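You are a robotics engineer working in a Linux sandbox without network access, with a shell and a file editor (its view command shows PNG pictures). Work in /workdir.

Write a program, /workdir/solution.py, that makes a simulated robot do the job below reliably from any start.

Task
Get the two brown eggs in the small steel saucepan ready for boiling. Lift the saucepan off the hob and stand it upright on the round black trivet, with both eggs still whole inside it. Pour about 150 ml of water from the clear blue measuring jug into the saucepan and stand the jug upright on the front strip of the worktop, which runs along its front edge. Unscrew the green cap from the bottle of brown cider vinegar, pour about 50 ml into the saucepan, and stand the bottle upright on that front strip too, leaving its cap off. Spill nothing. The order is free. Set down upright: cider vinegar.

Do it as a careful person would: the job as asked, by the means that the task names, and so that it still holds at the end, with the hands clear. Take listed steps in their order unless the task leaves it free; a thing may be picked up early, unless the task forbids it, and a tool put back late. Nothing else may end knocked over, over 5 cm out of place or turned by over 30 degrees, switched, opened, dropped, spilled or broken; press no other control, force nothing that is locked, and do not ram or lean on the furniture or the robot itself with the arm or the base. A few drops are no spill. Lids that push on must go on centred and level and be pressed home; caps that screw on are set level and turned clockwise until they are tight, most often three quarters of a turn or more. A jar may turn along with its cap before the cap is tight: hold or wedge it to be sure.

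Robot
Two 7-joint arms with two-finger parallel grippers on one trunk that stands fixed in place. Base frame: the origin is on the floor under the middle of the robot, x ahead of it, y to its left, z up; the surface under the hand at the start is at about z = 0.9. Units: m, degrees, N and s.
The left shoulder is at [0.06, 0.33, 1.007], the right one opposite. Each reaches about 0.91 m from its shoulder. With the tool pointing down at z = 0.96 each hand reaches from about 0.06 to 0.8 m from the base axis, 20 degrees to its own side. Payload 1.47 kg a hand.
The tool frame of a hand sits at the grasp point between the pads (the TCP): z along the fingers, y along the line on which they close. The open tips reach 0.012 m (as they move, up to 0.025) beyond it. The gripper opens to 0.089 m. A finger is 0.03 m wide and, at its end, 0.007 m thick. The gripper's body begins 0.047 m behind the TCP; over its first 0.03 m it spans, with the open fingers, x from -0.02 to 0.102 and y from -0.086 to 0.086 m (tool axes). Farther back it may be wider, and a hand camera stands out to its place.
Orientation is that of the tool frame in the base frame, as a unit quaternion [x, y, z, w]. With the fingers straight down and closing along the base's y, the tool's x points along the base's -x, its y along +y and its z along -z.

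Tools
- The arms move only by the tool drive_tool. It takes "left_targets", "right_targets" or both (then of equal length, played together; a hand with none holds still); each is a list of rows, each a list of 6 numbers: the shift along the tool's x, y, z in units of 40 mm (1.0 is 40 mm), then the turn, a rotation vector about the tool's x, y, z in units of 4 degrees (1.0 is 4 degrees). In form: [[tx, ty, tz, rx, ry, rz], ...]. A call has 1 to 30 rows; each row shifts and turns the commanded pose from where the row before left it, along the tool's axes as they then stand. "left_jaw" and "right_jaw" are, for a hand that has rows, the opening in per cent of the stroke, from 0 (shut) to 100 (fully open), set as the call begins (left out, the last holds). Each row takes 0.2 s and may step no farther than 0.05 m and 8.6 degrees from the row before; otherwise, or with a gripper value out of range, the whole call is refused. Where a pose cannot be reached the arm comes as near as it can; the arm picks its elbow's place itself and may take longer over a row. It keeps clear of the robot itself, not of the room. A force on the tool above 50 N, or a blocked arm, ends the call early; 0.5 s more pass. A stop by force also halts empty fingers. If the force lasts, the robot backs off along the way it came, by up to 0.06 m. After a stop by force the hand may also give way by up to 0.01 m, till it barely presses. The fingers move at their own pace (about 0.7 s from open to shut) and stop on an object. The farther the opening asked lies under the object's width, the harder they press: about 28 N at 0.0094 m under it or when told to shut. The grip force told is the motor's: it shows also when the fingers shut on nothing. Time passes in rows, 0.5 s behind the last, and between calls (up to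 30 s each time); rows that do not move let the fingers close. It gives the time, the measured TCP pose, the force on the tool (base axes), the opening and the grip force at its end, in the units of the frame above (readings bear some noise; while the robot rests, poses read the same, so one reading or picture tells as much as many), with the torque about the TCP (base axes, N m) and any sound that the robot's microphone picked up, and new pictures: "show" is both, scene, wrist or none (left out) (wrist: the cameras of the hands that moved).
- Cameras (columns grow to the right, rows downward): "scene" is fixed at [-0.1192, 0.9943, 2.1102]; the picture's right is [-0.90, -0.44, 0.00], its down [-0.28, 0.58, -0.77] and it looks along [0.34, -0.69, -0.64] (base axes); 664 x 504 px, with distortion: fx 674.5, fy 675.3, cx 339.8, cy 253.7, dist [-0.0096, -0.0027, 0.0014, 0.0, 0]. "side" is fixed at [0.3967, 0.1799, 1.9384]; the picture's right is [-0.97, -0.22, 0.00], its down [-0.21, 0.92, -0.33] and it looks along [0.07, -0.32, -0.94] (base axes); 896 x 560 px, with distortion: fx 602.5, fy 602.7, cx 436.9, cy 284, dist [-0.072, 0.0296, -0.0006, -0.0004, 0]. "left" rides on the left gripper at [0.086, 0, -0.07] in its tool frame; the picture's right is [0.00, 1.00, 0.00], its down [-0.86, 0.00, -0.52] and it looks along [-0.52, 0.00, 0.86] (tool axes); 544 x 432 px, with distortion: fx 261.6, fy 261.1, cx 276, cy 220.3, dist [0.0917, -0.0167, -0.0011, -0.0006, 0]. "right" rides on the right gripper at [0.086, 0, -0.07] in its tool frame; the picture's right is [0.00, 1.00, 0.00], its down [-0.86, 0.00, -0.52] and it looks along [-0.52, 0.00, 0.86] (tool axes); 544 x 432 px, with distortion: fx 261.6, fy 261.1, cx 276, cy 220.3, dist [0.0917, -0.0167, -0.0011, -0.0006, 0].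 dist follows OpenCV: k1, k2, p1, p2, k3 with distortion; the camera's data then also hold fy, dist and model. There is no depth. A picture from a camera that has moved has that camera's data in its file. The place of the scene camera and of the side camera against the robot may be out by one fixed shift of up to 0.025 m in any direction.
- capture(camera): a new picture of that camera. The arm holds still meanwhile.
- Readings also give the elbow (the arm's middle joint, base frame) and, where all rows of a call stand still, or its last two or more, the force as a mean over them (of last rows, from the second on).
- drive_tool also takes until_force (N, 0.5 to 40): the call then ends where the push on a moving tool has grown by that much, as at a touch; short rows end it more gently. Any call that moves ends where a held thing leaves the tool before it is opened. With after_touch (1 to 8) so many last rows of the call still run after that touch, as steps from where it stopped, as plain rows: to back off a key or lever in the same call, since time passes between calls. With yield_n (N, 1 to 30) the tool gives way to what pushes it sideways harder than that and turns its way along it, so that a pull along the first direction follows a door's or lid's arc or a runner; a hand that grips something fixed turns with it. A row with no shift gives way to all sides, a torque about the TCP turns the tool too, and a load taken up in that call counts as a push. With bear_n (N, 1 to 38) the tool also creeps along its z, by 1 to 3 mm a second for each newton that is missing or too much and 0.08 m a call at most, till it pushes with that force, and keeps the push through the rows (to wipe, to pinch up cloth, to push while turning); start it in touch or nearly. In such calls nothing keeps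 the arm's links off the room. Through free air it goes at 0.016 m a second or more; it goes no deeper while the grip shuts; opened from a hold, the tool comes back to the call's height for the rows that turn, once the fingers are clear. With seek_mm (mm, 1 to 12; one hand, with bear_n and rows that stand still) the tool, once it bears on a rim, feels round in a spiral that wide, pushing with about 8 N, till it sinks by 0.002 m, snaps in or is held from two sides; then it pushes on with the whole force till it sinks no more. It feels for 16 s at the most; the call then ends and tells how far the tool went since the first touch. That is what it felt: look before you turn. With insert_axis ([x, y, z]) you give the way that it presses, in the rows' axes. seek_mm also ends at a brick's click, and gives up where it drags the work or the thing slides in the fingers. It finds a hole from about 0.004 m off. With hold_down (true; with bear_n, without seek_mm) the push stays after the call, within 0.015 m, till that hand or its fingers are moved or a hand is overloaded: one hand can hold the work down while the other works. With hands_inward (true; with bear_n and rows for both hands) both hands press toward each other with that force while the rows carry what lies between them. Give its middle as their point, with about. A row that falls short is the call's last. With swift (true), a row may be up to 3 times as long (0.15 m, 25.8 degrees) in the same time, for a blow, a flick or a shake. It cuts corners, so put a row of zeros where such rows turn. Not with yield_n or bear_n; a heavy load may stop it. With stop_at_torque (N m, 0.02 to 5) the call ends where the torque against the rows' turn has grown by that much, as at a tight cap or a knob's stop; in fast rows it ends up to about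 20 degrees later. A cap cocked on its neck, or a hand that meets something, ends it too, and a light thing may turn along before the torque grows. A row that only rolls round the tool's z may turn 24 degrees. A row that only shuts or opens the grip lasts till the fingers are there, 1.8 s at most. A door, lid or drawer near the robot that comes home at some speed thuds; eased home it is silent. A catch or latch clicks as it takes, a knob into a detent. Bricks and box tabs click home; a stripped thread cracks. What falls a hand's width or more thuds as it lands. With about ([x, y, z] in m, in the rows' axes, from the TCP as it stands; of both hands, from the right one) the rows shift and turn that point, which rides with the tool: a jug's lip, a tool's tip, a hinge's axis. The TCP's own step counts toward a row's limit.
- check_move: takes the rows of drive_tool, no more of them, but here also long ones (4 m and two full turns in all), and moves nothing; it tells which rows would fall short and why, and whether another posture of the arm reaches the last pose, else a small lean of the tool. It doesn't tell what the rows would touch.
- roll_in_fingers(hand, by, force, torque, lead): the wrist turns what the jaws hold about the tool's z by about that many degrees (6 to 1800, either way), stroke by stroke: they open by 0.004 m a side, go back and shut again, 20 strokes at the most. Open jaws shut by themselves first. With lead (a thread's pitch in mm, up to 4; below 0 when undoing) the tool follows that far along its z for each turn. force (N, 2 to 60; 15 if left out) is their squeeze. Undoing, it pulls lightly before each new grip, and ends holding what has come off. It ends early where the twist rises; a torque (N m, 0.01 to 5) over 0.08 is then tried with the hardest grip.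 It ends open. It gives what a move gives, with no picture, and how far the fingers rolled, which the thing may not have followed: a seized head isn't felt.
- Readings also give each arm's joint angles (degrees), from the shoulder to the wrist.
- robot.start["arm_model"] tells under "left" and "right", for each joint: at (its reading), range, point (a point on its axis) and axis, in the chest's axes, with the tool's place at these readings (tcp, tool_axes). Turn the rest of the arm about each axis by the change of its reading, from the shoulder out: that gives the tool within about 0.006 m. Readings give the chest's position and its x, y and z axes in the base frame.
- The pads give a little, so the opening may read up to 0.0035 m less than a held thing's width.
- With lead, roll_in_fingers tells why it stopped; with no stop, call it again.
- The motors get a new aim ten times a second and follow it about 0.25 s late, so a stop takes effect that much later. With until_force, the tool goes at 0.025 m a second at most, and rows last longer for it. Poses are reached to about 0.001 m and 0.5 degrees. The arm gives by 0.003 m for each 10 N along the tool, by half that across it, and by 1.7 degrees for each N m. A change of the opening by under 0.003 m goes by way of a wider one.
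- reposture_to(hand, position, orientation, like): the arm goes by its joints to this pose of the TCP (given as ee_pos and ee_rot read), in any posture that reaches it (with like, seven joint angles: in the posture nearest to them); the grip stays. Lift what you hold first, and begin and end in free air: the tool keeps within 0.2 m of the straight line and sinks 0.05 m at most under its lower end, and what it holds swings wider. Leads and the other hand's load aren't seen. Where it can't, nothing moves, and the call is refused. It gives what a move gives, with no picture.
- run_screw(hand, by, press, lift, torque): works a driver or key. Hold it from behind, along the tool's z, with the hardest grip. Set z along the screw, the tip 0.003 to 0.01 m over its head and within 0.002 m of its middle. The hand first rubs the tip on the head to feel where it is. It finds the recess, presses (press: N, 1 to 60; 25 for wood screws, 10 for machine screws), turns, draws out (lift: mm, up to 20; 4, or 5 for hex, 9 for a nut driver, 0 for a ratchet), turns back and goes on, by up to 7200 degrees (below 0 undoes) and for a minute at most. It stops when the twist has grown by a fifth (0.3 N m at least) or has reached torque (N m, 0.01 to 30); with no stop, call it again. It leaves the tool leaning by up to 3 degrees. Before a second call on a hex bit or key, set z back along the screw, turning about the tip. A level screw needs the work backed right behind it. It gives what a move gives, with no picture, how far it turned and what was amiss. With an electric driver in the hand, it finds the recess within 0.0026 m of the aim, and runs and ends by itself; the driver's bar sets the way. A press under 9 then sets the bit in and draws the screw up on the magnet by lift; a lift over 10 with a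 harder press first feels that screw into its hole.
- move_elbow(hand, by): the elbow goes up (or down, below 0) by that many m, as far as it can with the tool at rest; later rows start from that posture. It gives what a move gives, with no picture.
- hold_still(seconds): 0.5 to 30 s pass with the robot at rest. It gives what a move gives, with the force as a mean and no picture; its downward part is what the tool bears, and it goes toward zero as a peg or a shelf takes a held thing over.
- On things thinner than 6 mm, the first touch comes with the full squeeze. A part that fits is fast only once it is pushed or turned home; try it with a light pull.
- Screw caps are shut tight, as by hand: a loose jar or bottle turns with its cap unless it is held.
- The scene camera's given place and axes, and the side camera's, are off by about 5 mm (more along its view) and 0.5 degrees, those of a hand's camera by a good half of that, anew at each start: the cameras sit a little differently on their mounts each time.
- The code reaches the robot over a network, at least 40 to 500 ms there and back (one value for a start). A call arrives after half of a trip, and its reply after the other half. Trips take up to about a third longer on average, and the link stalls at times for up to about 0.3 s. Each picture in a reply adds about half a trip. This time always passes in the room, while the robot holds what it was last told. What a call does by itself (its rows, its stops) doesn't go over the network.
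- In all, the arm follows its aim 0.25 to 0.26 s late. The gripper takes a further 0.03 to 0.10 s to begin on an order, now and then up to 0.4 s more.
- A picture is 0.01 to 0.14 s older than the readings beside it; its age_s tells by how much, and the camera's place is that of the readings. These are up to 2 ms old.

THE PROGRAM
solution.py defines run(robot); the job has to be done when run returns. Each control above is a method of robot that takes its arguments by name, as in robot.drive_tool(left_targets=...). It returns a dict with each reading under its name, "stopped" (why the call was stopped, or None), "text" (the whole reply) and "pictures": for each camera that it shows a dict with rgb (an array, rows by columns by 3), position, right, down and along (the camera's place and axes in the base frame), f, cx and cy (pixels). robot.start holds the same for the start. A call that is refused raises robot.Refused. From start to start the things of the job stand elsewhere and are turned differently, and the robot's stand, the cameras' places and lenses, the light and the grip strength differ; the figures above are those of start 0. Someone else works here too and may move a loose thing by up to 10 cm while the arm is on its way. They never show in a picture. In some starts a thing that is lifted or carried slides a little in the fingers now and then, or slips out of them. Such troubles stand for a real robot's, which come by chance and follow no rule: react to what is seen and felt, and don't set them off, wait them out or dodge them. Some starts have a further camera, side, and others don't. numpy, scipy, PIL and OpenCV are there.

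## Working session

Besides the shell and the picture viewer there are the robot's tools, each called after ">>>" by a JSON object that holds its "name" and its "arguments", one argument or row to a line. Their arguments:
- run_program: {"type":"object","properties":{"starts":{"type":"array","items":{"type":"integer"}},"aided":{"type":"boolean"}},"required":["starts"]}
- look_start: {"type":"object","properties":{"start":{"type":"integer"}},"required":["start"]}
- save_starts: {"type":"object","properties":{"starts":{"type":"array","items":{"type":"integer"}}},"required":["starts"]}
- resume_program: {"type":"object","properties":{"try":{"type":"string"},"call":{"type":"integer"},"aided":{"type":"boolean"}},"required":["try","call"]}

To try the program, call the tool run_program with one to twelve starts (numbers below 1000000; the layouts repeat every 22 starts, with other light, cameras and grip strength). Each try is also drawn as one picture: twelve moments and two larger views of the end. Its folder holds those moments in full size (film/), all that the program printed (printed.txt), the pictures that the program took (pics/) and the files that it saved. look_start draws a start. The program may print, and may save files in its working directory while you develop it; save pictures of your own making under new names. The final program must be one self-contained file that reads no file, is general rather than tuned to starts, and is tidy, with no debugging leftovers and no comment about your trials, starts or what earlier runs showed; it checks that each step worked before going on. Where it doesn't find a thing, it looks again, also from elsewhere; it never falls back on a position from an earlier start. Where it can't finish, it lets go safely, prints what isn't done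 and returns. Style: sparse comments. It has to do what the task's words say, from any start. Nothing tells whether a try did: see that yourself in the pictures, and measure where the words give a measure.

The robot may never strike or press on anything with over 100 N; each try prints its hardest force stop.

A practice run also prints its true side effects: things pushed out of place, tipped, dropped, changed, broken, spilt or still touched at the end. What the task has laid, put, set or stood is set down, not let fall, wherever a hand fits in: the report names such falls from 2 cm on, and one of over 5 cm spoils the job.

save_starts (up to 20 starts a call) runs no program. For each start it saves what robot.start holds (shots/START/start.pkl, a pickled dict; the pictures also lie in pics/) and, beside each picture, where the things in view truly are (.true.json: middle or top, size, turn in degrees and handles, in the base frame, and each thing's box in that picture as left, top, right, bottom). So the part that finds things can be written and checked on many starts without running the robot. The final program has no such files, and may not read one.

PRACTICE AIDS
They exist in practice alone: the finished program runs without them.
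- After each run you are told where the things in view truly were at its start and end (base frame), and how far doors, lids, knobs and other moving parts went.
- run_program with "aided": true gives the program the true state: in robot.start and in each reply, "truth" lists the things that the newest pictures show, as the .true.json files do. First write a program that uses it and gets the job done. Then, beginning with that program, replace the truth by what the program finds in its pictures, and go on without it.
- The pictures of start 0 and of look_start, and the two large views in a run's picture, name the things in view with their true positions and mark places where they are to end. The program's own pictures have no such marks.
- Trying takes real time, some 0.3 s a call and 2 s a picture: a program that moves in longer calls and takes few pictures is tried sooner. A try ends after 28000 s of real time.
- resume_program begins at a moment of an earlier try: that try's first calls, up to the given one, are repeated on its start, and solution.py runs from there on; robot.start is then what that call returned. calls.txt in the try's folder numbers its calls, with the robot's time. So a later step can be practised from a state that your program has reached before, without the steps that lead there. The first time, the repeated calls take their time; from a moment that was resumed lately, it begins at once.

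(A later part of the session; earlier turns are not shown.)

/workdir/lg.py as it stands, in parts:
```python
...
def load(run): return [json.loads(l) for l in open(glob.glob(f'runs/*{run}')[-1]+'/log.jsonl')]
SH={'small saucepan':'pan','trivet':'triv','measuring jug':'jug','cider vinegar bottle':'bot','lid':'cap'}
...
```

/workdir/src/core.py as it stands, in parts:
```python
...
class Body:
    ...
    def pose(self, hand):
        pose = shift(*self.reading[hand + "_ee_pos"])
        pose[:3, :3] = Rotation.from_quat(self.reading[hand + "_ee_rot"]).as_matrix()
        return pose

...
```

>>> {"name": "run_program", "arguments": {
  "starts": [200,201,202,203,204,205,206,207,209,210,213,215],
  "aided": true
}}

```text
start 200: the program ran to its end; ended at 279 s after 138 calls; force stops 0; side effects: none; picture: runs/007_start200/film.png
truly, at the start (base frame, m): small saucepan middle [0.839, -0.094, 0.996], turned -175.0 degrees; trivet middle [0.434, -0.081, 0.909], turned 82.0 degrees; measuring jug middle [0.563, -0.317, 0.972], turned 0.0 degrees; front worktop strip top [0.485, -0.05, 0.9], turned -90.0 degrees; cider vinegar bottle middle [0.496, 0.117, 1.016], turned 25.0 degrees; lid middle [0.496, 0.117, 1.127], turned 25.0 degrees
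truly, at the end (base frame, m): small saucepan middle [0.361, -0.061, 0.964], turned 165.0 degrees; trivet middle [0.434, -0.081, 0.909], turned 82.0 degrees; measuring jug middle [0.493, -0.375, 0.972], turned -60.0 degrees; front worktop strip top [0.485, -0.05, 0.9], turned -90.0 degrees; cider vinegar bottle middle [0.484, 0.158, 1.016], turned 18.0 degrees; lid middle [0.483, 0.32, 0.909], turned -93.0 degrees
truly, parts that move: back right burner knob turns from 0 (shut) to 150 (open) degrees: 0 at the start, 0 to 0 on the way, 0 at the end; front right burner knob turns from 0 (shut) to 150 (open) degrees: 0 at the start, 0 to 0 on the way, 0 at the end; middle burner knob turns from 0 (shut) to 150 (open) degrees: 0 at the start, 0 to 0 on the way, 0 at the end; back left burner knob turns from 0 (shut) to 150 (open) degrees: 0 at the start, 0 to 0 on the way, 0 at the end; front left burner knob turns from 0 (shut) to 150 (open) degrees: 0 at the start, 0 to 0 on the way, 0 at the end; top wide unit pan drawer slides from 0 (shut) to 660 (open) mm: 0 at the start, 0 to 0 on the way, 0 at the end
The eggs are ready for boiling.

start 201: the program ran to its end; ended at 323 s after 140 calls; force stops 0; side effects: none; picture: runs/007_start201/film.png
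truly, at the start (base frame, m): small saucepan middle [0.839, 0.106, 0.996], turned -175.0 degrees; trivet middle [0.458, 0.119, 0.909], turned -72.0 degrees; measuring jug middle [0.551, -0.128, 0.972], turned -9.0 degrees; front worktop strip top [0.485, 0.15, 0.9], turned -90.0 degrees; cider vinegar bottle middle [0.533, 0.37, 1.016], turned 91.0 degrees; lid middle [0.533, 0.37, 1.127], turned 91.0 degrees
truly, at the end (base frame, m): small saucepan middle [0.388, 0.101, 0.964], turned -166.0 degrees; trivet middle [0.458, 0.119, 0.909], turned -72.0 degrees; measuring jug middle [0.493, -0.173, 0.972], turned -60.0 degrees; front worktop strip top [0.485, 0.15, 0.9], turned -90.0 degrees; cider vinegar bottle middle [0.52, 0.32, 1.016], turned 69.0 degrees; lid middle [0.484, 0.561, 0.909], turned -82.0 degrees
truly, parts that move: back left burner knob turns from 0 (shut) to 150 (open) degrees: 0 at the start, 0 to 0 on the way, 0 at the end; front left burner knob turns from 0 (shut) to 150 (open) degrees: 0 at the start, 0 to 0 on the way, 0 at the end; middle burner knob turns from 0 (shut) to 150 (open) degrees: 0 at the start, 0 to 0 on the way, 0 at the end; front right burner knob turns from 0 (shut) to 150 (open) degrees: 0 at the start, 0 to 0 on the way, 0 at the end; back right burner knob turns from 0 (shut) to 150 (open) degrees: 0 at the start, 0 to 0 on the way, 0 at the end; top wide unit pan drawer slides from 0 (shut) to 660 (open) mm: 0 at the start, 0 to 0 on the way, 0 at the end; top narrow unit drawer slides from 0 (shut) to 660 (open) mm: 0 at the start, 0 to 0 on the way, 0 at the end; second narrow unit drawer slides from 0 (shut) to 660 (open) mm: 0 at the start, 0 to 0 on the way, 0 at the end
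The eggs are ready for boiling.

start 202: the program ran to its end; ended at 361 s after 158 calls; force stops 0; side effects: none; picture: runs/007_start202/film.png
truly, at the start (base frame, m): small saucepan middle [0.839, 0.155, 0.996], turned -176.0 degrees; trivet middle [0.515, 0.187, 0.909], turned 90.0 degrees; measuring jug middle [0.49, -0.139, 0.972], turned -87.0 degrees; front worktop strip top [0.485, 0.2, 0.9], turned -90.0 degrees; cider vinegar bottle middle [0.552, 0.407, 1.016], turned 152.0 degrees; lid middle [0.552, 0.407, 1.127], turned 152.0 degrees
truly, at the end (base frame, m): small saucepan middle [0.444, 0.168, 0.964], turned -165.0 degrees; trivet middle [0.515, 0.187, 0.909], turned 90.0 degrees; measuring jug middle [0.477, -0.251, 0.972], turned -145.0 degrees; front worktop strip top [0.485, 0.2, 0.9], turned -90.0 degrees; cider vinegar bottle middle [0.485, 0.399, 1.016], turned 114.0 degrees; lid middle [0.485, 0.56, 0.909], turned 102.0 degrees
truly, parts that move: front left burner knob turns from 0 (shut) to 150 (open) degrees: 0 at the start, 0 to 0 on the way, 0 at the end; middle burner knob turns from 0 (shut) to 150 (open) degrees: 0 at the start, 0 to 0 on the way, 0 at the end; back left burner knob turns from 0 (shut) to 150 (open) degrees: 0 at the start, 0 to 0 on the way, 0 at the end; front right burner knob turns from 0 (shut) to 150 (open) degrees: 0 at the start, 0 to 0 on the way, 0 at the end; back right burner knob turns from 0 (shut) to 150 (open) degrees: 0 at the start, 0 to 0 on the way, 0 at the end; top narrow unit drawer slides from 0 (shut) to 660 (open) mm: 0 at the start, 0 to 0 on the way, 0 at the end; top wide unit pan drawer slides from 0 (shut) to 660 (open) mm: 0 at the start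, 0 to 0 on the way, 0 at the end; second narrow unit drawer slides from 0 (shut) to 660 (open) mm: 0 at the start, 0 to 0 on the way, 0 at the end
The eggs are ready for boiling.

start 203: the program ran to its end; ended at 307 s after 139 calls; force stops 0; side effects: none; picture: runs/007_start203/film.png
truly, at the start (base frame, m): small saucepan middle [0.839, 0.105, 0.996], turned -176.0 degrees; trivet middle [0.493, 0.017, 0.909], turned 94.0 degrees; measuring jug middle [0.518, -0.196, 0.972], turned 92.0 degrees; front worktop strip top [0.485, 0.15, 0.9], turned -90.0 degrees; cider vinegar bottle middle [0.55, 0.296, 1.016], turned 11.0 degrees; lid middle [0.55, 0.296, 1.127], turned 11.0 degrees
truly, at the end (base frame, m): small saucepan middle [0.42, -0.001, 0.964], turned -164.0 degrees; trivet middle [0.493, 0.017, 0.909], turned 94.0 degrees; measuring jug middle [0.493, -0.254, 0.972], turned -60.0 degrees; front worktop strip top [0.485, 0.15, 0.9], turned -90.0 degrees; cider vinegar bottle middle [0.484, 0.28, 1.016], turned -14.0 degrees; lid middle [0.486, 0.48, 0.909], turned 21.0 degrees
truly, parts that move: back left burner knob turns from 0 (shut) to 150 (open) degrees: 0 at the start, 0 to 0 on the way, 0 at the end; front left burner knob turns from 0 (shut) to 150 (open) degrees: 0 at the start, 0 to 0 on the way, 0 at the end; middle burner knob turns from 0 (shut) to 150 (open) degrees: 0 at the start, 0 to 0 on the way, 0 at the end; front right burner knob turns from 0 (shut) to 150 (open) degrees: 0 at the start, 0 to 0 on the way, 0 at the end; back right burner knob turns from 0 (shut) to 150 (open) degrees: 0 at the start, 0 to 0 on the way, 0 at the end
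The eggs are ready for boiling.

start 204: the program ran to its end; ended at 419 s after 194 calls; force stops 0; side effects: none; picture: runs/007_start204/film.png
truly, at the start (base frame, m): small saucepan middle [0.789, 0.056, 0.996], turned -175.0 degrees; trivet middle [0.487, 0.043, 0.909], turned -179.0 degrees; measuring jug middle [0.462, -0.164, 0.972], turned -164.0 degrees; front worktop strip top [0.435, 0.1, 0.9], turned -90.0 degrees; cider vinegar bottle middle [0.476, 0.259, 1.016], turned 42.0 degrees; lid middle [0.476, 0.259, 1.127], turned 42.0 degrees; back left burner knob middle [0.619, 0.197, 0.916], turned to 0.0 degrees (shut 0.0, open 150.0); front left burner knob middle [0.619, 0.131, 0.916], turned to 0.0 degrees (shut 0.0, open 150.0)
truly, at the end (base frame, m): small saucepan middle [0.414, 0.021, 0.964], turned -164.0 degrees; trivet middle [0.487, 0.043, 0.909], turned -179.0 degrees; measuring jug middle [0.443, -0.254, 0.972], turned -59.0 degrees; front worktop strip top [0.435, 0.1, 0.9], turned -90.0 degrees; cider vinegar bottle middle [0.434, 0.282, 1.016], turned 41.0 degrees; lid middle [0.436, 0.482, 0.909], turned -89.0 degrees
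truly, parts that move: back left burner knob turns from 0 (shut) to 150 (open) degrees: 0 at the start, 0 to 0 on the way, 0 at the end; front left burner knob turns from 0 (shut) to 150 (open) degrees: 0 at the start, 0 to 0 on the way, 0 at the end; back right burner knob turns from 0 (shut) to 150 (open) degrees: 0 at the start, 0 to 0 on the way, 0 at the end; middle burner knob turns from 0 (shut) to 150 (open) degrees: 0 at the start, 0 to 0 on the way, 0 at the end; front right burner knob turns from 0 (shut) to 150 (open) degrees: 0 at the start, 0 to 0 on the way, 0 at the end
Trying again: right hand: the arm fell short
Trying again: right hand: the arm fell short
Trying again: right hand: the arm fell short
Trying again: right hand: the arm fell short
The eggs are ready for boiling.

start 205: the program ran to its end; ended at 322 s after 138 calls; force stops 0; side effects: none; picture: runs/007_start205/film.png
truly, at the start (base frame, m): small saucepan middle [0.789, 0.105, 0.996], turned -176.0 degrees; trivet middle [0.476, 0.106, 0.909], turned 168.0 degrees; measuring jug middle [0.455, -0.171, 0.972], turned -47.0 degrees; front worktop strip top [0.435, 0.15, 0.9], turned -90.0 degrees; cider vinegar bottle middle [0.503, 0.324, 1.016], turned 123.0 degrees; lid middle [0.503, 0.324, 1.127], turned 123.0 degrees
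truly, at the end (base frame, m): small saucepan middle [0.404, 0.088, 0.964], turned -165.0 degrees; trivet middle [0.476, 0.106, 0.909], turned 168.0 degrees; measuring jug middle [0.444, -0.173, 0.972], turned -58.0 degrees; front worktop strip top [0.435, 0.15, 0.9], turned -90.0 degrees; cider vinegar bottle middle [0.435, 0.319, 1.016], turned 105.0 degrees; lid middle [0.435, 0.52, 0.909], turned 90.0 degrees
truly, parts that move: cooker hood high fan button slides from 0 (shut) to 2 (open) mm: -0 at the start, -0 to -0 on the way, -0 at the end; cooker hood low fan button slides from 0 (shut) to 2 (open) mm: -0 at the start, -0 to -0 on the way, -0 at the end; back left burner knob turns from 0 (shut) to 150 (open) degrees: 0 at the start, 0 to 0 on the way, 0 at the end; front left burner knob turns from 0 (shut) to 150 (open) degrees: 0 at the start, 0 to 0 on the way, 0 at the end; middle burner knob turns from 0 (shut) to 150 (open) degrees: 0 at the start, 0 to 0 on the way, 0 at the end; front right burner knob turns from 0 (shut) to 150 (open) degrees: 0 at the start, 0 to 0 on the way, 0 at the end; back right burner knob turns from 0 (shut) to 150 (open) degrees: 0 at the start, 0 to 0 on the way, 0 at the end
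The eggs are ready for boiling.

start 206: the program ran to its end; ended at 343 s after 160 calls; force stops 0; side effects: none; picture: runs/007_start206/film.png
truly, at the start (base frame, m): small saucepan middle [0.839, 0.155, 0.996], turned -176.0 degrees; trivet middle [0.546, 0.2, 0.909], turned -174.0 degrees; measuring jug middle [0.486, -0.13, 0.972], turned -63.0 degrees; front worktop strip top [0.485, 0.2, 0.9], turned -90.0 degrees; cider vinegar bottle middle [0.505, 0.414, 1.016], turned 150.0 degrees; lid middle [0.505, 0.414, 1.127], turned 150.0 degrees
truly, at the end (base frame, m): small saucepan middle [0.477, 0.18, 0.964], turned -164.0 degrees; trivet middle [0.546, 0.2, 0.909], turned -174.0 degrees; measuring jug middle [0.482, -0.095, 0.972], turned -130.0 degrees; front worktop strip top [0.485, 0.2, 0.9], turned -90.0 degrees; cider vinegar bottle middle [0.484, 0.441, 1.016], turned 145.0 degrees; lid middle [0.485, 0.641, 0.909], turned 99.0 degrees
truly, parts that move: front left burner knob turns from 0 (shut) to 150 (open) degrees: 0 at the start, 0 to 0 on the way, 0 at the end; middle burner knob turns from 0 (shut) to 150 (open) degrees: 0 at the start, 0 to 0 on the way, 0 at the end; back left burner knob turns from 0 (shut) to 150 (open) degrees: 0 at the start, 0 to 0 on the way, 0 at the end; front right burner knob turns from 0 (shut) to 150 (open) degrees: 0 at the start, 0 to 0 on the way, 0 at the end; back right burner knob turns from 0 (shut) to 150 (open) degrees: 0 at the start, 0 to 0 on the way, 0 at the end
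The eggs are ready for boiling.

start 207: the program ran to its end; ended at 293 s after 139 calls; force stops 0; side effects: none; picture: runs/007_start207/film.png
truly, at the start (base frame, m): small saucepan middle [0.739, 0.105, 0.996], turned -176.0 degrees; trivet middle [0.423, 0.144, 0.909], turned -18.0 degrees; measuring jug middle [0.424, -0.157, 0.972], turned 132.0 degrees; front worktop strip top [0.385, 0.15, 0.9], turned -90.0 degrees; cider vinegar bottle middle [0.434, 0.357, 1.016], turned -36.0 degrees; lid middle [0.434, 0.357, 1.127], turned -36.0 degrees; back right burner knob middle [0.569, -0.017, 0.916], turned to 0.0 degrees (shut 0.0, open 150.0); front right burner knob middle [0.569, 0.049, 0.916], turned to 0.0 degrees (shut 0.0, open 150.0); middle burner knob middle [0.569, 0.115, 0.916], turned to 0.0 degrees (shut 0.0, open 150.0)
truly, at the end (base frame, m): small saucepan middle [0.358, 0.11, 0.964], turned -150.0 degrees; trivet middle [0.423, 0.144, 0.909], turned -18.0 degrees; measuring jug middle [0.372, -0.113, 0.972], turned 160.0 degrees; front worktop strip top [0.385, 0.15, 0.9], turned -90.0 degrees; cider vinegar bottle middle [0.386, 0.361, 1.016], turned -30.0 degrees; lid middle [0.384, 0.521, 0.909], turned 132.0 degrees
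truly, parts that move: back right burner knob turns from 0 (shut) to 150 (open) degrees: 0 at the start, 0 to 0 on the way, 0 at the end; front right burner knob turns from 0 (shut) to 150 (open) degrees: 0 at the start, 0 to 0 on the way, 0 at the end; middle burner knob turns from 0 (shut) to 150 (open) degrees: 0 at the start, 0 to 0 on the way, 0 at the end; cooker hood high fan button slides from 0 (shut) to 2 (open) mm: -0 at the start, -0 to -0 on the way, -0 at the end; cooker hood low fan button slides from 0 (shut) to 2 (open) mm: -0 at the start, -0 to -0 on the way, -0 at the end; cooker hood light button slides from 0 (shut) to 2 (open) mm: -0 at the start, -0 to -0 on the way, -0 at the end; back left burner knob turns from 0 (shut) to 150 (open) degrees: 0 at the start, 0 to 0 on the way, 0 at the end; front left burner knob turns from 0 (shut) to 150 (open) degrees: 0 at the start, 0 to 0 on the way, 0 at the end
The eggs are ready for boiling.

start 209: the program ran to its end; ended at 309 s after 140 calls; force stops 0; side effects: none; picture: runs/007_start209/film.png
truly, at the start (base frame, m): small saucepan middle [0.839, -0.094, 0.996], turned -175.0 degrees; trivet middle [0.439, -0.045, 0.909], turned 153.0 degrees; measuring jug middle [0.523, -0.295, 0.972], turned -166.0 degrees; front worktop strip top [0.485, -0.05, 0.9], turned -90.0 degrees; cider vinegar bottle middle [0.533, 0.138, 1.016], turned 22.0 degrees; lid middle [0.533, 0.138, 1.127], turned 22.0 degrees; front right burner knob middle [0.669, -0.151, 0.916], turned to 0.0 degrees (shut 0.0, open 150.0); middle burner knob middle [0.669, -0.085, 0.916], turned to 0.0 degrees (shut 0.0, open 150.0)
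truly, at the end (base frame, m): small saucepan middle [0.368, -0.043, 0.964], turned -180.0 degrees; trivet middle [0.439, -0.045, 0.909], turned 153.0 degrees; measuring jug middle [0.493, -0.333, 0.972], turned -60.0 degrees; front worktop strip top [0.485, -0.05, 0.9], turned -90.0 degrees; cider vinegar bottle middle [0.485, 0.159, 1.016], turned 9.0 degrees; lid middle [0.485, 0.319, 0.909], turned -98.0 degrees
truly, parts that move: front right burner knob turns from 0 (shut) to 150 (open) degrees: 0 at the start, 0 to 0 on the way, 0 at the end; middle burner knob turns from 0 (shut) to 150 (open) degrees: 0 at the start, 0 to 0 on the way, 0 at the end; back right burner knob turns from 0 (shut) to 150 (open) degrees: 0 at the start, 0 to 0 on the way, 0 at the end; back left burner knob turns from 0 (shut) to 150 (open) degrees: 0 at the start, 0 to 0 on the way, 0 at the end; front left burner knob turns from 0 (shut) to 150 (open) degrees: 0 at the start, 0 to 0 on the way, 0 at the end; top wide unit pan drawer slides from 0 (shut) to 660 (open) mm: 0 at the start, 0 to 0 on the way, 0 at the end
The eggs are ready for boiling.

start 210: the program ran to its end; ended at 282 s after 139 calls; force stops 0; side effects: none; picture: runs/007_start210/film.png
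truly, at the start (base frame, m): small saucepan middle [0.738, -0.195, 0.996], turned -176.0 degrees; trivet middle [0.386, -0.099, 0.909], turned 89.0 degrees; measuring jug middle [0.402, -0.467, 0.972], turned 52.0 degrees; front worktop strip top [0.385, -0.15, 0.9], turned -90.0 degrees; cider vinegar bottle middle [0.452, 0.067, 1.016], turned 149.0 degrees; lid middle [0.452, 0.067, 1.127], turned 149.0 degrees; back left burner knob middle [0.569, -0.053, 0.916], turned to 0.0 degrees (shut 0.0, open 150.0); front left burner knob middle [0.569, -0.119, 0.916], turned to 0.0 degrees (shut 0.0, open 150.0); small burner cap middle [0.699, 0.018, 0.935], turned -90.0 degrees; small burner crown middle [0.699, 0.018, 0.926], turned -90.0 degrees; middle burner knob middle [0.569, -0.185, 0.916], turned to 0.0 degrees (shut 0.0, open 150.0); front right burner knob middle [0.569, -0.251, 0.916], turned to 0.0 degrees (shut 0.0, open 150.0); back right burner knob middle [0.569, -0.317, 0.916], turned to 0.0 degrees (shut 0.0, open 150.0)
truly, at the end (base frame, m): small saucepan middle [0.315, -0.079, 0.964], turned 165.0 degrees; trivet middle [0.386, -0.099, 0.909], turned 89.0 degrees; measuring jug middle [0.39, -0.495, 0.972], turned -75.0 degrees; front worktop strip top [0.385, -0.15, 0.9], turned -90.0 degrees; cider vinegar bottle middle [0.385, 0.121, 1.016], turned 149.0 degrees; lid middle [0.387, 0.28, 0.909], turned -118.0 degrees; back right burner knob middle [0.569, -0.317, 0.916], turned to 0.0 degrees (shut 0.0, open 150.0)
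truly, parts that move: back left burner knob turns from 0 (shut) to 150 (open) degrees: 0 at the start, 0 to 0 on the way, 0 at the end; front left burner knob turns from 0 (shut) to 150 (open) degrees: 0 at the start, 0 to 0 on the way, 0 at the end; middle burner knob turns from 0 (shut) to 150 (open) degrees: 0 at the start, 0 to 0 on the way, 0 at the end; front right burner knob turns from 0 (shut) to 150 (open) degrees: 0 at the start, 0 to 0 on the way, 0 at the end; back right burner knob turns from 0 (shut) to 150 (open) degrees: 0 at the start, 0 to 0 on the way, 0 at the end; kitchen timer dial turns from 0 (shut) to 355 (open) degrees: 0 at the start, 0 to 0 on the way, 0 at the end
The eggs are ready for boiling.

start 213: the program ran to its end; ended at 312 s after 138 calls; force stops 0; side effects: none; picture: runs/007_start213/film.png
truly, at the start (base frame, m): small saucepan middle [0.739, -0.094, 0.996], turned -175.0 degrees; trivet middle [0.361, -0.154, 0.909], turned -35.0 degrees; measuring jug middle [0.415, -0.403, 0.972], turned 22.0 degrees; front worktop strip top [0.385, -0.05, 0.9], turned -90.0 degrees; cider vinegar bottle middle [0.443, 0.119, 1.016], turned -33.0 degrees; lid middle [0.443, 0.119, 1.127], turned -33.0 degrees; front right burner knob middle [0.569, -0.151, 0.916], turned to 0.0 degrees (shut 0.0, open 150.0); back right burner knob middle [0.569, -0.217, 0.916], turned to 0.0 degrees (shut 0.0, open 150.0); middle burner knob middle [0.569, -0.085, 0.916], turned to 0.0 degrees (shut 0.0, open 150.0); back left burner knob middle [0.569, 0.047, 0.916], turned to 0.0 degrees (shut 0.0, open 150.0); front left burner knob middle [0.569, -0.019, 0.916], turned to 0.0 degrees (shut 0.0, open 150.0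)
truly, at the end (base frame, m): small saucepan middle [0.297, -0.113, 0.964], turned 150.0 degrees; trivet middle [0.361, -0.154, 0.909], turned -35.0 degrees; measuring jug middle [0.387, -0.456, 0.972], turned -76.0 degrees; front worktop strip top [0.385, -0.05, 0.9], turned -90.0 degrees; cider vinegar bottle middle [0.385, 0.121, 1.016], turned -54.0 degrees; lid middle [0.384, 0.32, 0.909], turned -16.0 degrees; back left burner knob middle [0.569, 0.047, 0.916], turned to 0.0 degrees (shut 0.0, open 150.0)
truly, parts that move: front right burner knob turns from 0 (shut) to 150 (open) degrees: 0 at the start, 0 to 0 on the way, 0 at the end; back right burner knob turns from 0 (shut) to 150 (open) degrees: 0 at the start, 0 to 0 on the way, 0 at the end; middle burner knob turns from 0 (shut) to 150 (open) degrees: 0 at the start, 0 to 0 on the way, 0 at the end; back left burner knob turns from 0 (shut) to 150 (open) degrees: 0 at the start, 0 to 0 on the way, 0 at the end; front left burner knob turns from 0 (shut) to 150 (open) degrees: 0 at the start, 0 to 0 on the way, 0 at the end
The eggs are ready for boiling.

start 215: the program ran to its end; ended at 342 s after 158 calls; force stops 0; side effects: none; picture: runs/007_start215/film.png
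truly, at the start (base frame, m): small saucepan middle [0.839, 0.105, 0.996], turned -176.0 degrees; trivet middle [0.542, 0.046, 0.909], turned 89.0 degrees; measuring jug middle [0.538, -0.196, 0.972], turned 61.0 degrees; front worktop strip top [0.485, 0.15, 0.9], turned -90.0 degrees; cider vinegar bottle middle [0.508, 0.357, 1.016], turned 146.0 degrees; lid middle [0.508, 0.357, 1.127], turned 146.0 degrees; back right burner knob middle [0.669, -0.017, 0.916], turned to 0.0 degrees (shut 0.0, open 150.0); front right burner knob middle [0.669, 0.049, 0.916], turned to 0.0 degrees (shut 0.0, open 150.0)
truly, at the end (base frame, m): small saucepan middle [0.469, 0.028, 0.964], turned -164.0 degrees; trivet middle [0.542, 0.046, 0.909], turned 89.0 degrees; measuring jug middle [0.5, -0.245, 0.972], turned -21.0 degrees; front worktop strip top [0.485, 0.15, 0.9], turned -90.0 degrees; cider vinegar bottle middle [0.486, 0.318, 1.016], turned 112.0 degrees; lid middle [0.486, 0.52, 0.909], turned 93.0 degrees
truly, parts that move: back right burner knob turns from 0 (shut) to 150 (open) degrees: 0 at the start, 0 to 0 on the way, 0 at the end; front right burner knob turns from 0 (shut) to 150 (open) degrees: 0 at the start, 0 to 0 on the way, 0 at the end; back left burner knob turns from 0 (shut) to 150 (open) degrees: 0 at the start, 0 to 0 on the way, 0 at the end; front left burner knob turns from 0 (shut) to 150 (open) degrees: 0 at the start, 0 to 0 on the way, 0 at the end; middle burner knob turns from 0 (shut) to 150 (open) degrees: 0 at the start, 0 to 0 on the way, 0 at the end; top wide unit pan drawer slides from 0 (shut) to 660 (open) mm: 0 at the start, 0 to 0 on the way, 0 at the end; second narrow unit drawer slides from 0 (shut) to 660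 (open) mm: 0 at the start, 0 to 0 on the way, 0 at the end
The eggs are ready for boiling.
```

```bash
cd /workdir; python3 lg.py start204 0 300 | grep -v "capt\|hold_" | cut -c1-210 | sed -n 50,125p
```

```text
72 t174 r395 drive _run_code>uncap>go>follow left [0.476 0.257 1.185] q[-12, -6, 19, 87, 2, 98, 157] w0.032 F[0.3, -0.2, -0.2] cap[[0.477, 0.256, 1.171], -49.0, 0]
74 t177 r406 drive _run_code>uncap>release>jaw right [0.473 0.256 0.99 ] q[93, 51, -30, 89, 74, -39, -30] w0.089 F[-0.5, 0.5, -0.7]
75 t180 r413 drive uncap>release>go>follow right [0.392 0.218 0.99 ] q[102, 41, -27, 107, 73, -49, -25] w0.089 F[-0.2, -0.1, 0.3]
76 t181 r416 drive uncap>release>go>follow right [0.393 0.219 1.05 ] q[103, 35, -28, 104, 79, -47, -37] w0.089 F[-0.1, -0.2, 0.3]
79 t191 r444 drive _carry_look>carry>go>follow left [0.436 0.482 0.945] q[-16, -10, -5, 132, -1, 58, 89] w0.031 F[0.1, -0.6, -0.4] cap[[0.435, 0.482, 0.931], -89.0, 1]
81 t194 r452 drive stand_on_strip>set_down>lower>follow left [0.435 0.481 0.925] q[-16, -9, -5, 134, -1, 55, 88] w0.031 F[-0.2, -0.1, 0.6] STOP stopped in row 8 (left hand): the force on the tool changed by as 
82 t195 r456 drive stand_on_strip>set_down>release>jaw left [0.435 0.481 0.925] q[-16, -9, -5, 134, -1, 55, 88] w0.049 F[1.2, -0.1, -0.4] cap[[0.436, 0.482, 0.909], -89.0, 0]
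83 t197 r458 drive set_down>release>go>follow left [0.435 0.479 0.955] q[-16, -11, -4, 131, -1, 60, 89] w0.049 F[0.0, -0.3, -0.6]
84 t198 r461 drive set_down>release>go>follow left [0.434 0.482 0.995] q[-16, -13, -4, 126, -1, 67, 89] w0.049 F[0.2, 1.0, -0.9]
86 t203 r469 drive enter_any>enter>go>follow left [0.381 0.422 1.272] q[9, -42, -25, 110, 9, 81, -6] w0.049 F[0.2, 0.1, 0.5]
87 t204 r471 move_ _run_code>free_hands>stand_on_strip>stand_by left [0.381 0.422 1.271] q[-11, -37, -15, 109, 21, 85, -17] w0.049 F[0.6, -0.7, -0.4]
88 t209 r479 drive enter_any>enter>go>follow right [ 0.411 -0.22   1.289] q[78, -40, -24, 101, -40, 94, 45] w0.089 F[-0.3, 0.5, 1.0]
90 t211 r484 drive _run_module_as_main>_run_code>survey>follow right [ 0.47  -0.221  1.291] q[74, -47, -24, 119, -61, 70, 54] w0.089 F[0.0, -0.1, 0.0]
92 t214 r490 drive enter_any>enter>go>follow left [0.409 0.221 1.288] q[-10, -37, 18, 104, 7, 79, 7] w0.049 F[1.1, 1.4, -0.9]
94 t216 r495 drive _run_module_as_main>_run_code>survey>follow left [0.47  0.22  1.291] q[-11, -44, 20, 124, 7, 42, 7] w0.049 F[-0.1, -0.2, 1.0]
96 t219 r501 drive enter_any>enter>go>follow right [ 0.38  -0.337  1.269] q[72, -68, -26, 114, -37, 90, 45] w0.089 F[-0.1, -0.3, -0.2]
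97 t221 r504 move_ _run_module_as_main>_run_code>survey>stand_by right [ 0.38  -0.337  1.27 ] q[-6, -43, -7, 115, 20, 80, -4] w0.089 F[-0.4, 0.7, 0.2]
98 t223 r509 drive enter_any>enter>go>follow left [0.38  0.422 1.267] q[-4, -39, -18, 111, 18, 83, -14] w0.049 F[-0.5, 0.2, 0.4]
99 t224 r510 move_ _run_module_as_main>_run_code>survey>stand_by left [0.38  0.422 1.267] q[-16, -37, -13, 110, 24, 86, -19] w0.049 F[-0.2, -0.5, 0.3]
100 t230 r519 drive take>enter>go>follow left [0.758 0.051 1.115] q[24, 30, 3, 67, -30, 48, 45] w0.049 F[0.0, -0.4, 1.1]
102 t231 r523 drive move_pan>take>go>follow left [0.759 0.053 1.059] q[24, 31, 1, 75, -33, 40, 50] w0.044 F[-0.6, -0.5, 0.0]
104 t233 r527 drive close_on>go_exactly>go>follow left [0.759 0.054 1.061] q[24, 30, 1, 76, -34, 39, 50] w0.044 F[-0.8, -1.1, -0.2]
105 t236 r533 drive take>close_on>go>follow left [0.759 0.053 1.016] q[25, 32, 0, 79, -36, 35, 54] w0.044 F[-0.7, 0.0, 1.3]
106 t237 r536 drive _run_code>move_pan>take>jaw left [0.759 0.053 1.015] q[25, 32, 0, 79, -35, 34, 53] w0.027 F[1.9, -0.3, 0.5]
107 t239 r543 drive move_pan>lift>go>follow left [0.758 0.054 1.035] q[25, 31, 0, 78, -34, 37, 52] w0.027 F[0.4, 0.7, -6.0] pan[[0.788, 0.057, 1.016], -176.0, 0]
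111 t248 r571 drive _carry_look>carry>go>follow left [0.38  0.013 1.012] q[46, -13, 14, 132, -45, 58, 99] w0.024 F[0.2, 0.1, -5.8] pan[[0.414, 0.022, 0.987], -165.0, 2]
114 t251 r586 drive move_pan>set_down>lower>follow left [0.38  0.013 0.989] q[45, -11, 15, 134, -49, 55, 104] w0.024 F[0.4, 0.1, -4.9] STOP stopped in row 10 (left hand): the force on the tool changed by as muc
115 t252 r589 drive move_pan>set_down>release>jaw left [0.382 0.012 0.99 ] q[45, -11, 14, 133, -48, 55, 103] w0.045 F[-0.5, 0.4, 0.2] pan[[0.414, 0.021, 0.964], -164.0, 0]
116 t254 r591 drive set_down>release>go>follow left [0.378 0.014 1.035] q[46, -15, 15, 130, -44, 60, 98] w0.045 F[0.0, -0.1, -0.7]
117 t255 r594 drive set_down>release>go>follow left [0.379 0.012 1.088] q[46, -16, 15, 124, -41, 66, 91] w0.045 F[0.1, 0.1, -0.2]
119 t259 r602 drive enter_any>enter>go>follow left [0.379 0.421 1.271] q[50, -61, -32, 109, -22, 86, 22] w0.045 F[-0.8, 0.1, -0.5]
120 t261 r605 move_ _run_module_as_main>_run_code>move_pan>stand_by left [0.379 0.42  1.271] q[-19, -36, -11, 109, 25, 87, -20] w0.045 F[0.8, 0.0, -0.5]
121 t272 r625 drive take>enter>go>follow right [ 0.422 -0.178  1.138] q[-24, -25, 36, 108, 14, 87, 82] w0.089 F[-0.4, 1.0, 0.4]
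123 t273 r628 drive pour>take>go>follow right [ 0.395 -0.185  1.077] q[-21, -33, 33, 124, 18, 79, 79] w0.071 F[-1.2, -0.1, 0.2]
125 t275 r632 drive close_on>go_exactly>go>follow right [ 0.396 -0.181  1.078] q[-21, -32, 34, 123, 18, 79, 80] w0.071 F[0.3, 0.3, -0.4]
126 t278 r638 drive take>close_on>go>follow right [ 0.401 -0.18   1.007] q[-22, -32, 38, 134, 20, 68, 79] w0.071 F[0.5, 0.8, 0.0]
127 t280 r643 drive _run_code>pour>take>jaw right [ 0.401 -0.18   1.008] q[-22, -31, 38, 133, 20, 68, 79] w0.050 F[0.6, 0.3, -0.4]
128 t282 r646 drive pour>lift>go>follow right [ 0.4   -0.179  1.027] q[-22, -32, 37, 130, 20, 72, 79] w0.050 F[-0.1, 0.3, -4.4] jug[[0.459, -0.162, 0.991], -163.0, 1]
133 t293 r669 drive _carry_look>carry>go>follow right [ 0.619 -0.186  1.062] q[-10, 25, 32, 71, -8, 87, -9] w0.050 F[0.6, -1.2, -5.0] jug[[0.588, -0.131, 1.027], -60.0, 1]
136 t298 r686 drive _dose>tip>go>follow right [ 0.567 -0.099  1.128] q[20, 21, 30, 75, -53, 101, 16] w0.050 F[0.0, -0.9, -4.2] jug[[0.56, -0.088, 1.057], -58.0, 50]
141 t308 r749 drive _dose>tip>go>follow right [ 0.617 -0.184  1.057] q[-12, 24, 34, 74, -9, 86, -9] w0.050 F[-0.1, 0.0, -4.1] jug[[0.586, -0.131, 1.02], -60.0, 1]
143 t313 r765 drive _carry_look>carry>go>follow right [ 0.473 -0.308  1.028] q[-28, -11, 26, 117, 9, 75, -35] w0.050 F[0.6, -0.5, -3.1] jug[[0.442, -0.254, 0.992], -59.0, 1]
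145 t317 r775 drive stand_on_strip>set_down>lower>follow right [ 0.474 -0.307  1.009] q[-27, -11, 26, 120, 9, 72, -35] w0.050 F[-1.2, -0.5, -1.6] STOP stopped in row 10 (right hand): the force on the tool chang
146 t318 r777 drive stand_on_strip>set_down>release>jaw right [ 0.473 -0.308  1.009] q[-27, -11, 26, 120, 9, 72, -35] w0.071 F[-0.3, -0.6, -0.8] jug[[0.443, -0.254, 0.972], -59.0, 0]
147 t320 r780 drive set_down>release>go>follow right [ 0.477 -0.312  1.078] q[-27, -11, 24, 109, 8, 83, -34] w0.071 F[0.2, -0.2, 0.0]
148 t321 r782 drive set_down>release>go>follow right [ 0.464 -0.291  1.138] q[-26, -12, 24, 99, 9, 93, -31] w0.071 F[0.8, -0.5, -0.4]
150 t324 r789 drive enter_any>enter>go>follow right [ 0.38  -0.339  1.27 ] q[-33, -42, 4, 113, 35, 89, -18] w0.071 F[-0.2, -0.2, 0.0]
151 t325 r791 move_ _run_code>pour>stand_on_strip>stand_by right [ 0.38  -0.34   1.271] q[-33, -42, 4, 113, 35, 89, -18] w0.071 F[-0.3, -0.4, 0.3]
152 t345 r834 drive take>enter>go>follow left [0.471 0.346 1.14 ] q[1, 3, -39, 112, 66, 115, -123] w0.045 F[0.1, -0.1, 0.2]
154 t347 r840 drive pour>take>go>follow left [0.469 0.348 0.991] q[-1, 17, -37, 119, 65, 111, -144] w0.089 F[-0.1, -0.6, -0.9]
156 t349 r844 drive close_on>go_exactly>go>follow left [0.469 0.343 0.99 ] q[-1, 17, -36, 120, 65, 110, -144] w0.089 F[-0.4, 0.2, 0.4]
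157 t353 r851 drive take>close_on>go>follow left [0.476 0.254 0.989] q[6, 9, -31, 129, 71, 98, -141] w0.089 F[-0.4, -0.6, 0.8]
158 t355 r855 drive _run_code>pour>take>jaw left [0.476 0.255 0.989] q[6, 9, -31, 129, 71, 99, -141] w0.065 F[1.7, -0.2, -0.2] bot[[0.475, 0.257, 1.017], 40.0, 0]
159 t357 r859 drive pour>lift>go>follow left [0.476 0.255 1.008] q[6, 6, -31, 129, 71, 98, -138] w0.065 F[0.3, -1.3, -7.4] bot[[0.476, 0.257, 1.036], 40.0, 0]
164 t366 r886 drive _carry_look>carry>go>follow left [0.378 0.131 1.02 ] q[18, 14, -21, 115, 55, 116, -143] w0.065 F[-0.4, 0.2, -6.6] bot[[0.38, 0.133, 1.047], -5.0, 0]
167 t372 r909 drive _dose>tip>go>follow left [0.362 0.145 1.014] q[22, 22, -26, 110, 52, 128, -81] w0.064 F[-0.4, 0.6, -8.3] bot[[0.382, 0.131, 1.023], 26.0, 69]
172 t382 r937 drive _dose>tip>go>follow left [0.379 0.132 1.017] q[17, 14, -20, 115, 55, 116, -143] w0.064 F[0.8, 0.0, -7.7] bot[[0.38, 0.133, 1.042], -2.0, 0]
174 t388 r954 drive _carry_look>carry>go>follow left [0.434 0.28  1.012] q[3, 5, -33, 129, 63, 105, -141] w0.064 F[-0.7, -0.6, -7.1] bot[[0.434, 0.283, 1.037], 41.0, 0]
176 t391 r963 drive stand_on_strip>set_down>lower>follow left [0.434 0.28  0.992] q[2, 8, -33, 130, 63, 105, -144] w0.064 F[0.0, -0.8, -4.9] STOP stopped in row 9 (left hand): the force on the tool changed by a
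177 t392 r966 drive stand_on_strip>set_down>release>jaw left [0.434 0.28  0.992] q[2, 8, -33, 130, 63, 105, -144] w0.089 F[-0.6, -0.7, -0.2]
178 t394 r969 drive set_down>release>go>follow left [0.434 0.371 0.992] q[-7, 18, -36, 117, 58, 117, -148] w0.089 F[0.1, 0.8, -0.3]
179 t396 r972 drive set_down>release>go>follow left [0.434 0.37  1.142] q[-7, 4, -35, 109, 61, 124, -127] w0.089 F[0.1, -0.6, -0.2]
181 t400 r980 drive enter_any>enter>go>follow left [0.382 0.42  1.269] q[-21, -35, -10, 109, 26, 87, -21] w0.089 F[-0.1, 0.5, 0.0]
182 t401 r982 move_ _run_code>pour>stand_on_strip>stand_by left [0.382 0.42  1.269] q[-21, -35, -10, 109, 26, 87, -21] w0.089 F[0.1, -0.3, 0.2]
183 t403 r987 drive enter_any>enter>go>follow right [ 0.41  -0.219  1.29 ] q[-36, -44, 28, 103, 24, 84, -5] w0.071 F[0.2, -0.2, 0.1]
185 t406 r992 drive _run_module_as_main>_run_code>survey>follow right [ 0.469 -0.221  1.29 ] q[-34, -51, 30, 122, 33, 49, -10] w0.071 F[-0.8, -0.7, -0.5]
187 t409 r1000 drive enter_any>enter>go>follow left [0.409 0.221 1.289] q[-21, -39, 22, 104, 14, 81, 2] w0.089 F[0.1, -0.3, -0.6]
189 t411 r1006 drive _run_module_as_main>_run_code>survey>follow left [0.469 0.222 1.29 ] q[-20, -47, 24, 124, 17, 44, 0] w0.089 F[0.3, 0.0, -0.1]
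191 t414 r1012 drive enter_any>enter>go>follow right [ 0.38  -0.335  1.269] q[-27, -43, 1, 115, 32, 86, -15] w0.071 F[0.1, -0.1, 0.3]
192 t415 r1014 move_ _run_module_as_main>_run_code>survey>stand_by right [ 0.38  -0.335  1.269] q[-27, -43, 1, 115, 32, 86, -15] w0.071 F[-0.2, 0.4, 0.2]
193 t417 r1018 drive enter_any>enter>go>follow left [0.38  0.425 1.27 ] q[-14, -36, -14, 109, 23, 86, -19] w0.089 F[1.2, 0.4, 0.2]
194 t419 r1020 move_ _run_module_as_main>_run_code>survey>stand_by left [0.38  0.426 1.27 ] q[-35, -34, -4, 108, 32, 91, -27] w0.089 F[0.6, -0.3, 0.9]
```

```bash
cd /workdir && cat > dist.py <<'EOF'
"""things that moved while not held, and slides in the fingers"""
import sys,numpy as np
from lg import load,SH
from scipy.spatial.transform import Rotation as R
for run in sys.argv[1:]:
    L=[e for e in load(run) if 'reply' in e]; last={}; pose={}; held={}; out=[]; rel={}
    for e in L:
        r=e['reply']
        for h in('left','right'):
            if h+'_ee_pos' in r: pose[h]=(np.array(r[h+'_ee_pos']),R.from_quat(r[h+'_ee_rot']),r[h+'_grip_width'],r[h+'_finger_force'])
        if r.get('stopped') and 'lower' not in e['stack']: out.append(f"{e['n']} STOP {'>'.join(e['stack'][-3:])} {r['stopped'][:80]}")
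        if r.get('sound') or r.get('sounds'): out.append(f"{e['n']} SOUND {r.get('sound') or r.get('sounds')}")
        if e['call']!='capture': continue
        for k,v in e['truth'].items():
            if k not in SH or k=='lid': continue
            p=np.array(v[0]); hs=[h for h in pose if pose[h][3]>3 and np.linalg.norm(pose[h][0]-p)<.1]
            if hs:
                h=hs[0]; q=pose[h][1].inv().apply(p-pose[h][0])
                if k in rel and np.linalg.norm(q-rel[k])>.003: out.append(f"{e['n']} slide {SH[k]} {(q-rel[k]).round(3)} tilt {v[2]} {'>'.join(e['stack'][-3:])}")
                rel[k]=q; last.pop(k,None)
            else:
                rel.pop(k,None)
                if k in last and np.linalg.norm(p-last[k])>.004: out.append(f"{e['n']} moved {SH[k]} {(p-last[k]).round(3)} {'>'.join(e['stack'][-3:])}")
                last[k]=p
    print(run,'real',L[-1]['real'],out)
EOF
python3 dist.py start200 start201 start202 start203 start204 start205 start206 start207 start209 start210 start213 start215
```

```text
start200 real 717 ['26 STOP _run_code>uncap>unscrew it has come off its thread and is still held']
start201 real 817 ['26 STOP _run_code>uncap>unscrew it has come off its thread and is still held']
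start202 real 1003 ['27 STOP _run_code>uncap>unscrew it has come off its thread and is still held']
start203 real 811 ['26 STOP _run_code>uncap>unscrew it has come off its thread and is still held']
start204 real 1020 ['71 STOP _run_code>uncap>unscrew it has come off its thread and is still held', '112 slide pan [0.001 0.    0.008] tilt 2 _run_code>move_pan>_carry_look']
start205 real 848 ['26 STOP _run_code>uncap>unscrew it has come off its thread and is still held', '78 slide jug [0.001 0.001 0.004] tilt 0 _run_code>pour>_carry_look', '119 slide bot [-0.004  0.     0.   ] tilt 1 pour>stand_on_strip>_carry_look']
start206 real 984 ['27 STOP _run_code>uncap>unscrew it has come off its thread and is still held']
start207 real 776 ['26 STOP _run_code>uncap>unscrew it has come off its thread and is still held']
start209 real 835 ['27 STOP _run_code>uncap>unscrew it has come off its thread and is still held', '57 slide pan [-0.001  0.     0.006] tilt 1 _run_code>move_pan>_carry_look', '80 slide jug [0.    0.001 0.013] tilt 1 _run_code>pour>_carry_look']
start210 real 787 ['27 STOP _run_code>uncap>unscrew it has come off its thread and is still held']
start213 real 845 ['26 STOP _run_code>uncap>unscrew it has come off its thread and is still held']
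start215 real 900 ['27 STOP _run_code>uncap>unscrew it has come off its thread and is still held']
```

```bash
cd /workdir && python3 lg.py start204 0 72 | grep -v "capt\|hold_" | cut -c1-170 | sed -n '8,22p;44,50p'; python3 - <<'EOF'
from lg import load
for e in load('start204'):
    if 'reply' in e and e['n'] in (16,77): print(e['n'],e['text'][:900])
EOF
```

```text
11 t23 r47 drive enter_any>enter>go>follow left [0.38  0.425 1.269] q[22, -47, -29, 111, 0, 80, 1] w0.089 F[0.6, 0.4, -0.3]
12 t25 r49 move_ _run_module_as_main>_run_code>survey>stand_by left [0.381 0.425 1.27 ] q[-21, -35, -11, 109, 26, 87, -22] w0.089 F[-0.1, -0.9, -0.4]
13 t33 r66 drive take>enter>go>follow right [0.395 0.225 1.14 ] q[103, 29, -29, 92, 91, -45, -60] w0.089 F[-0.5, -0.8, -0.1]
15 t35 r72 drive uncap>take>go>follow right [0.393 0.222 1.066] q[105, 34, -31, 102, 82, -45, -41] w0.089 F[0.5, -0.1, -0.3]
16 t40 r80 drive enter_any>enter>go>follow right [ 0.407 -0.218  1.292] q[78, -39, -23, 101, -40, 94, 46] w0.089 F[-0.1, -0.2, -0.5]
18 t42 r86 drive _run_module_as_main>_run_code>survey>follow right [ 0.472 -0.222  1.289] q[74, -47, -24, 119, -62, 70, 54] w0.089 F[-0.3, 0.3, 0.2]
20 t46 r94 drive enter_any>enter>go>follow left [0.408 0.22  1.29 ] q[-20, -39, 22, 104, 13, 81, 2] w0.089 F[-0.2, 0.1, 0.5]
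22 t49 r101 drive _run_module_as_main>_run_code>survey>follow left [0.471 0.22  1.291] q[-21, -46, 25, 124, 18, 44, 0] w0.089 F[-0.6, -0.2, 0.6]
24 t51 r108 drive enter_any>enter>go>follow right [ 0.38  -0.337  1.27 ] q[72, -68, -26, 113, -37, 90, 45] w0.089 F[0.1, 1.2, -1.0]
25 t54 r112 move_ _run_module_as_main>_run_code>survey>stand_by right [ 0.381 -0.337  1.271] q[-6, -43, -7, 115, 20, 80, -5] w0.089 F[0.0, 0.2, -0.7]
26 t56 r115 drive enter_any>enter>go>follow left [0.379 0.422 1.271] q[-14, -37, -13, 109, 23, 86, -18] w0.089 F[0.1, -0.8, 0.7]
27 t57 r117 move_ _run_module_as_main>_run_code>survey>stand_by left [0.379 0.422 1.271] q[-35, -34, -3, 108, 32, 91, -27] w0.089 F[0.2, 0.7, -0.6]
28 t67 r139 drive take>enter>go>follow right [0.394 0.222 1.138] q[88, 26, -9, 93, 84, -52, -59] w0.089 F[1.3, 0.8, -0.3]
30 t69 r147 drive uncap>take>go>follow right [0.393 0.222 1.089] q[88, 29, -9, 99, 78, -54, -49] w0.089 F[0.1, 1.0, 0.2]
31 t75 r156 drive enter_any>enter>go>follow right [ 0.407 -0.22   1.29 ] q[73, -39, -21, 102, -37, 92, 44] w0.089 F[-1.3, 0.6, -0.5]
64 t141 r298 drive _run_code>uncap>take>jaw right [0.473 0.256 0.99 ] q[93, 51, -30, 90, 74, -39, -30] w0.064 F[-0.5, -0.6, 0.2] bot[[0.477, 0.257, 1.017], 41.0, 0] cap[[
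65 t145 r307 drive uncap>enter>go>follow left [0.475 0.256 1.212] q[-6, -4, 14, 80, 1, 103, -30] w0.089 F[0.5, -0.3, -0.2]
67 t149 r320 drive _run_code>uncap>go>follow left [0.472 0.256 1.21 ] q[-8, -5, 17, 81, 1, 103, 68] w0.049 F[-0.6, 0.5, 0.4]
69 t150 r328 drive close_on>go_exactly>go>follow left [0.476 0.256 1.17 ] q[-8, -7, 16, 91, 2, 96, 67] w0.049 F[-0.4, 0.3, -0.3]
70 t152 r333 drive uncap>close_on>go>follow left [0.478 0.256 1.142] q[-8, -9, 16, 97, 2, 91, 67] w0.049 F[-0.2, 0.6, -0.2]
71 t172 r387 roll_ _run_module_as_main>_run_code>uncap>unscrew left [0.477 0.257 1.149] q[-12, -9, 19, 96, 3, 92, 157] w0.032 F[0.5, -0.1, -0.1] STOP it has come off its 
72 t174 r395 drive _run_code>uncap>go>follow left [0.476 0.257 1.185] q[-12, -6, 19, 87, 2, 98, 157] w0.032 F[0.3, -0.2, -0.2] cap[[0.477, 0.256, 1.171], -49.0, 0]
16 time: 40.3
left_ee_pos: [0.3807, 0.4255, 1.2696]
left_ee_rot: [0.945, 0.051, 0.265, 0.183]
left_wrist_force: [-0.7, 1.0, -0.1]
left_ft_torque: [-0.03, 0.01, -0.01]
left_grip_width: 0.0888
left_finger_force: 0.0
left_joint angles: [-21.2, -35.8, -11.1, 109.4, 26.5, 87.4, -22.1]
left_elbow: [-0.0611, 0.2919, 1.2744]
right_ee_pos: [0.4074, -0.2185, 1.2919]
right_ee_rot: [0.963, 0.001, 0.268, 0.0]
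right_wrist_force: [-0.1, -0.2, -0.5]
right_ft_torque: [-0.05, 0.0, -0.01]
right_grip_width: 0.0891
right_finger_force: 0.1
right_joint angles: [78.4, -39.9, -23.3, 101.3, -40.8, 94.8, 46.3]
right_elbow: [0.0488, -0.4816, 1.2637]
right joints allow a turn about the tool's z of: [150.0, -240.0]
chest position: [-0.0001, 0.0003, 1.0069]
chest axes: [[1.0, 0.0, 0.0], [0.0, 1.0, -0.0001], [0.0, 0.0001, 1.0]]
77 
```

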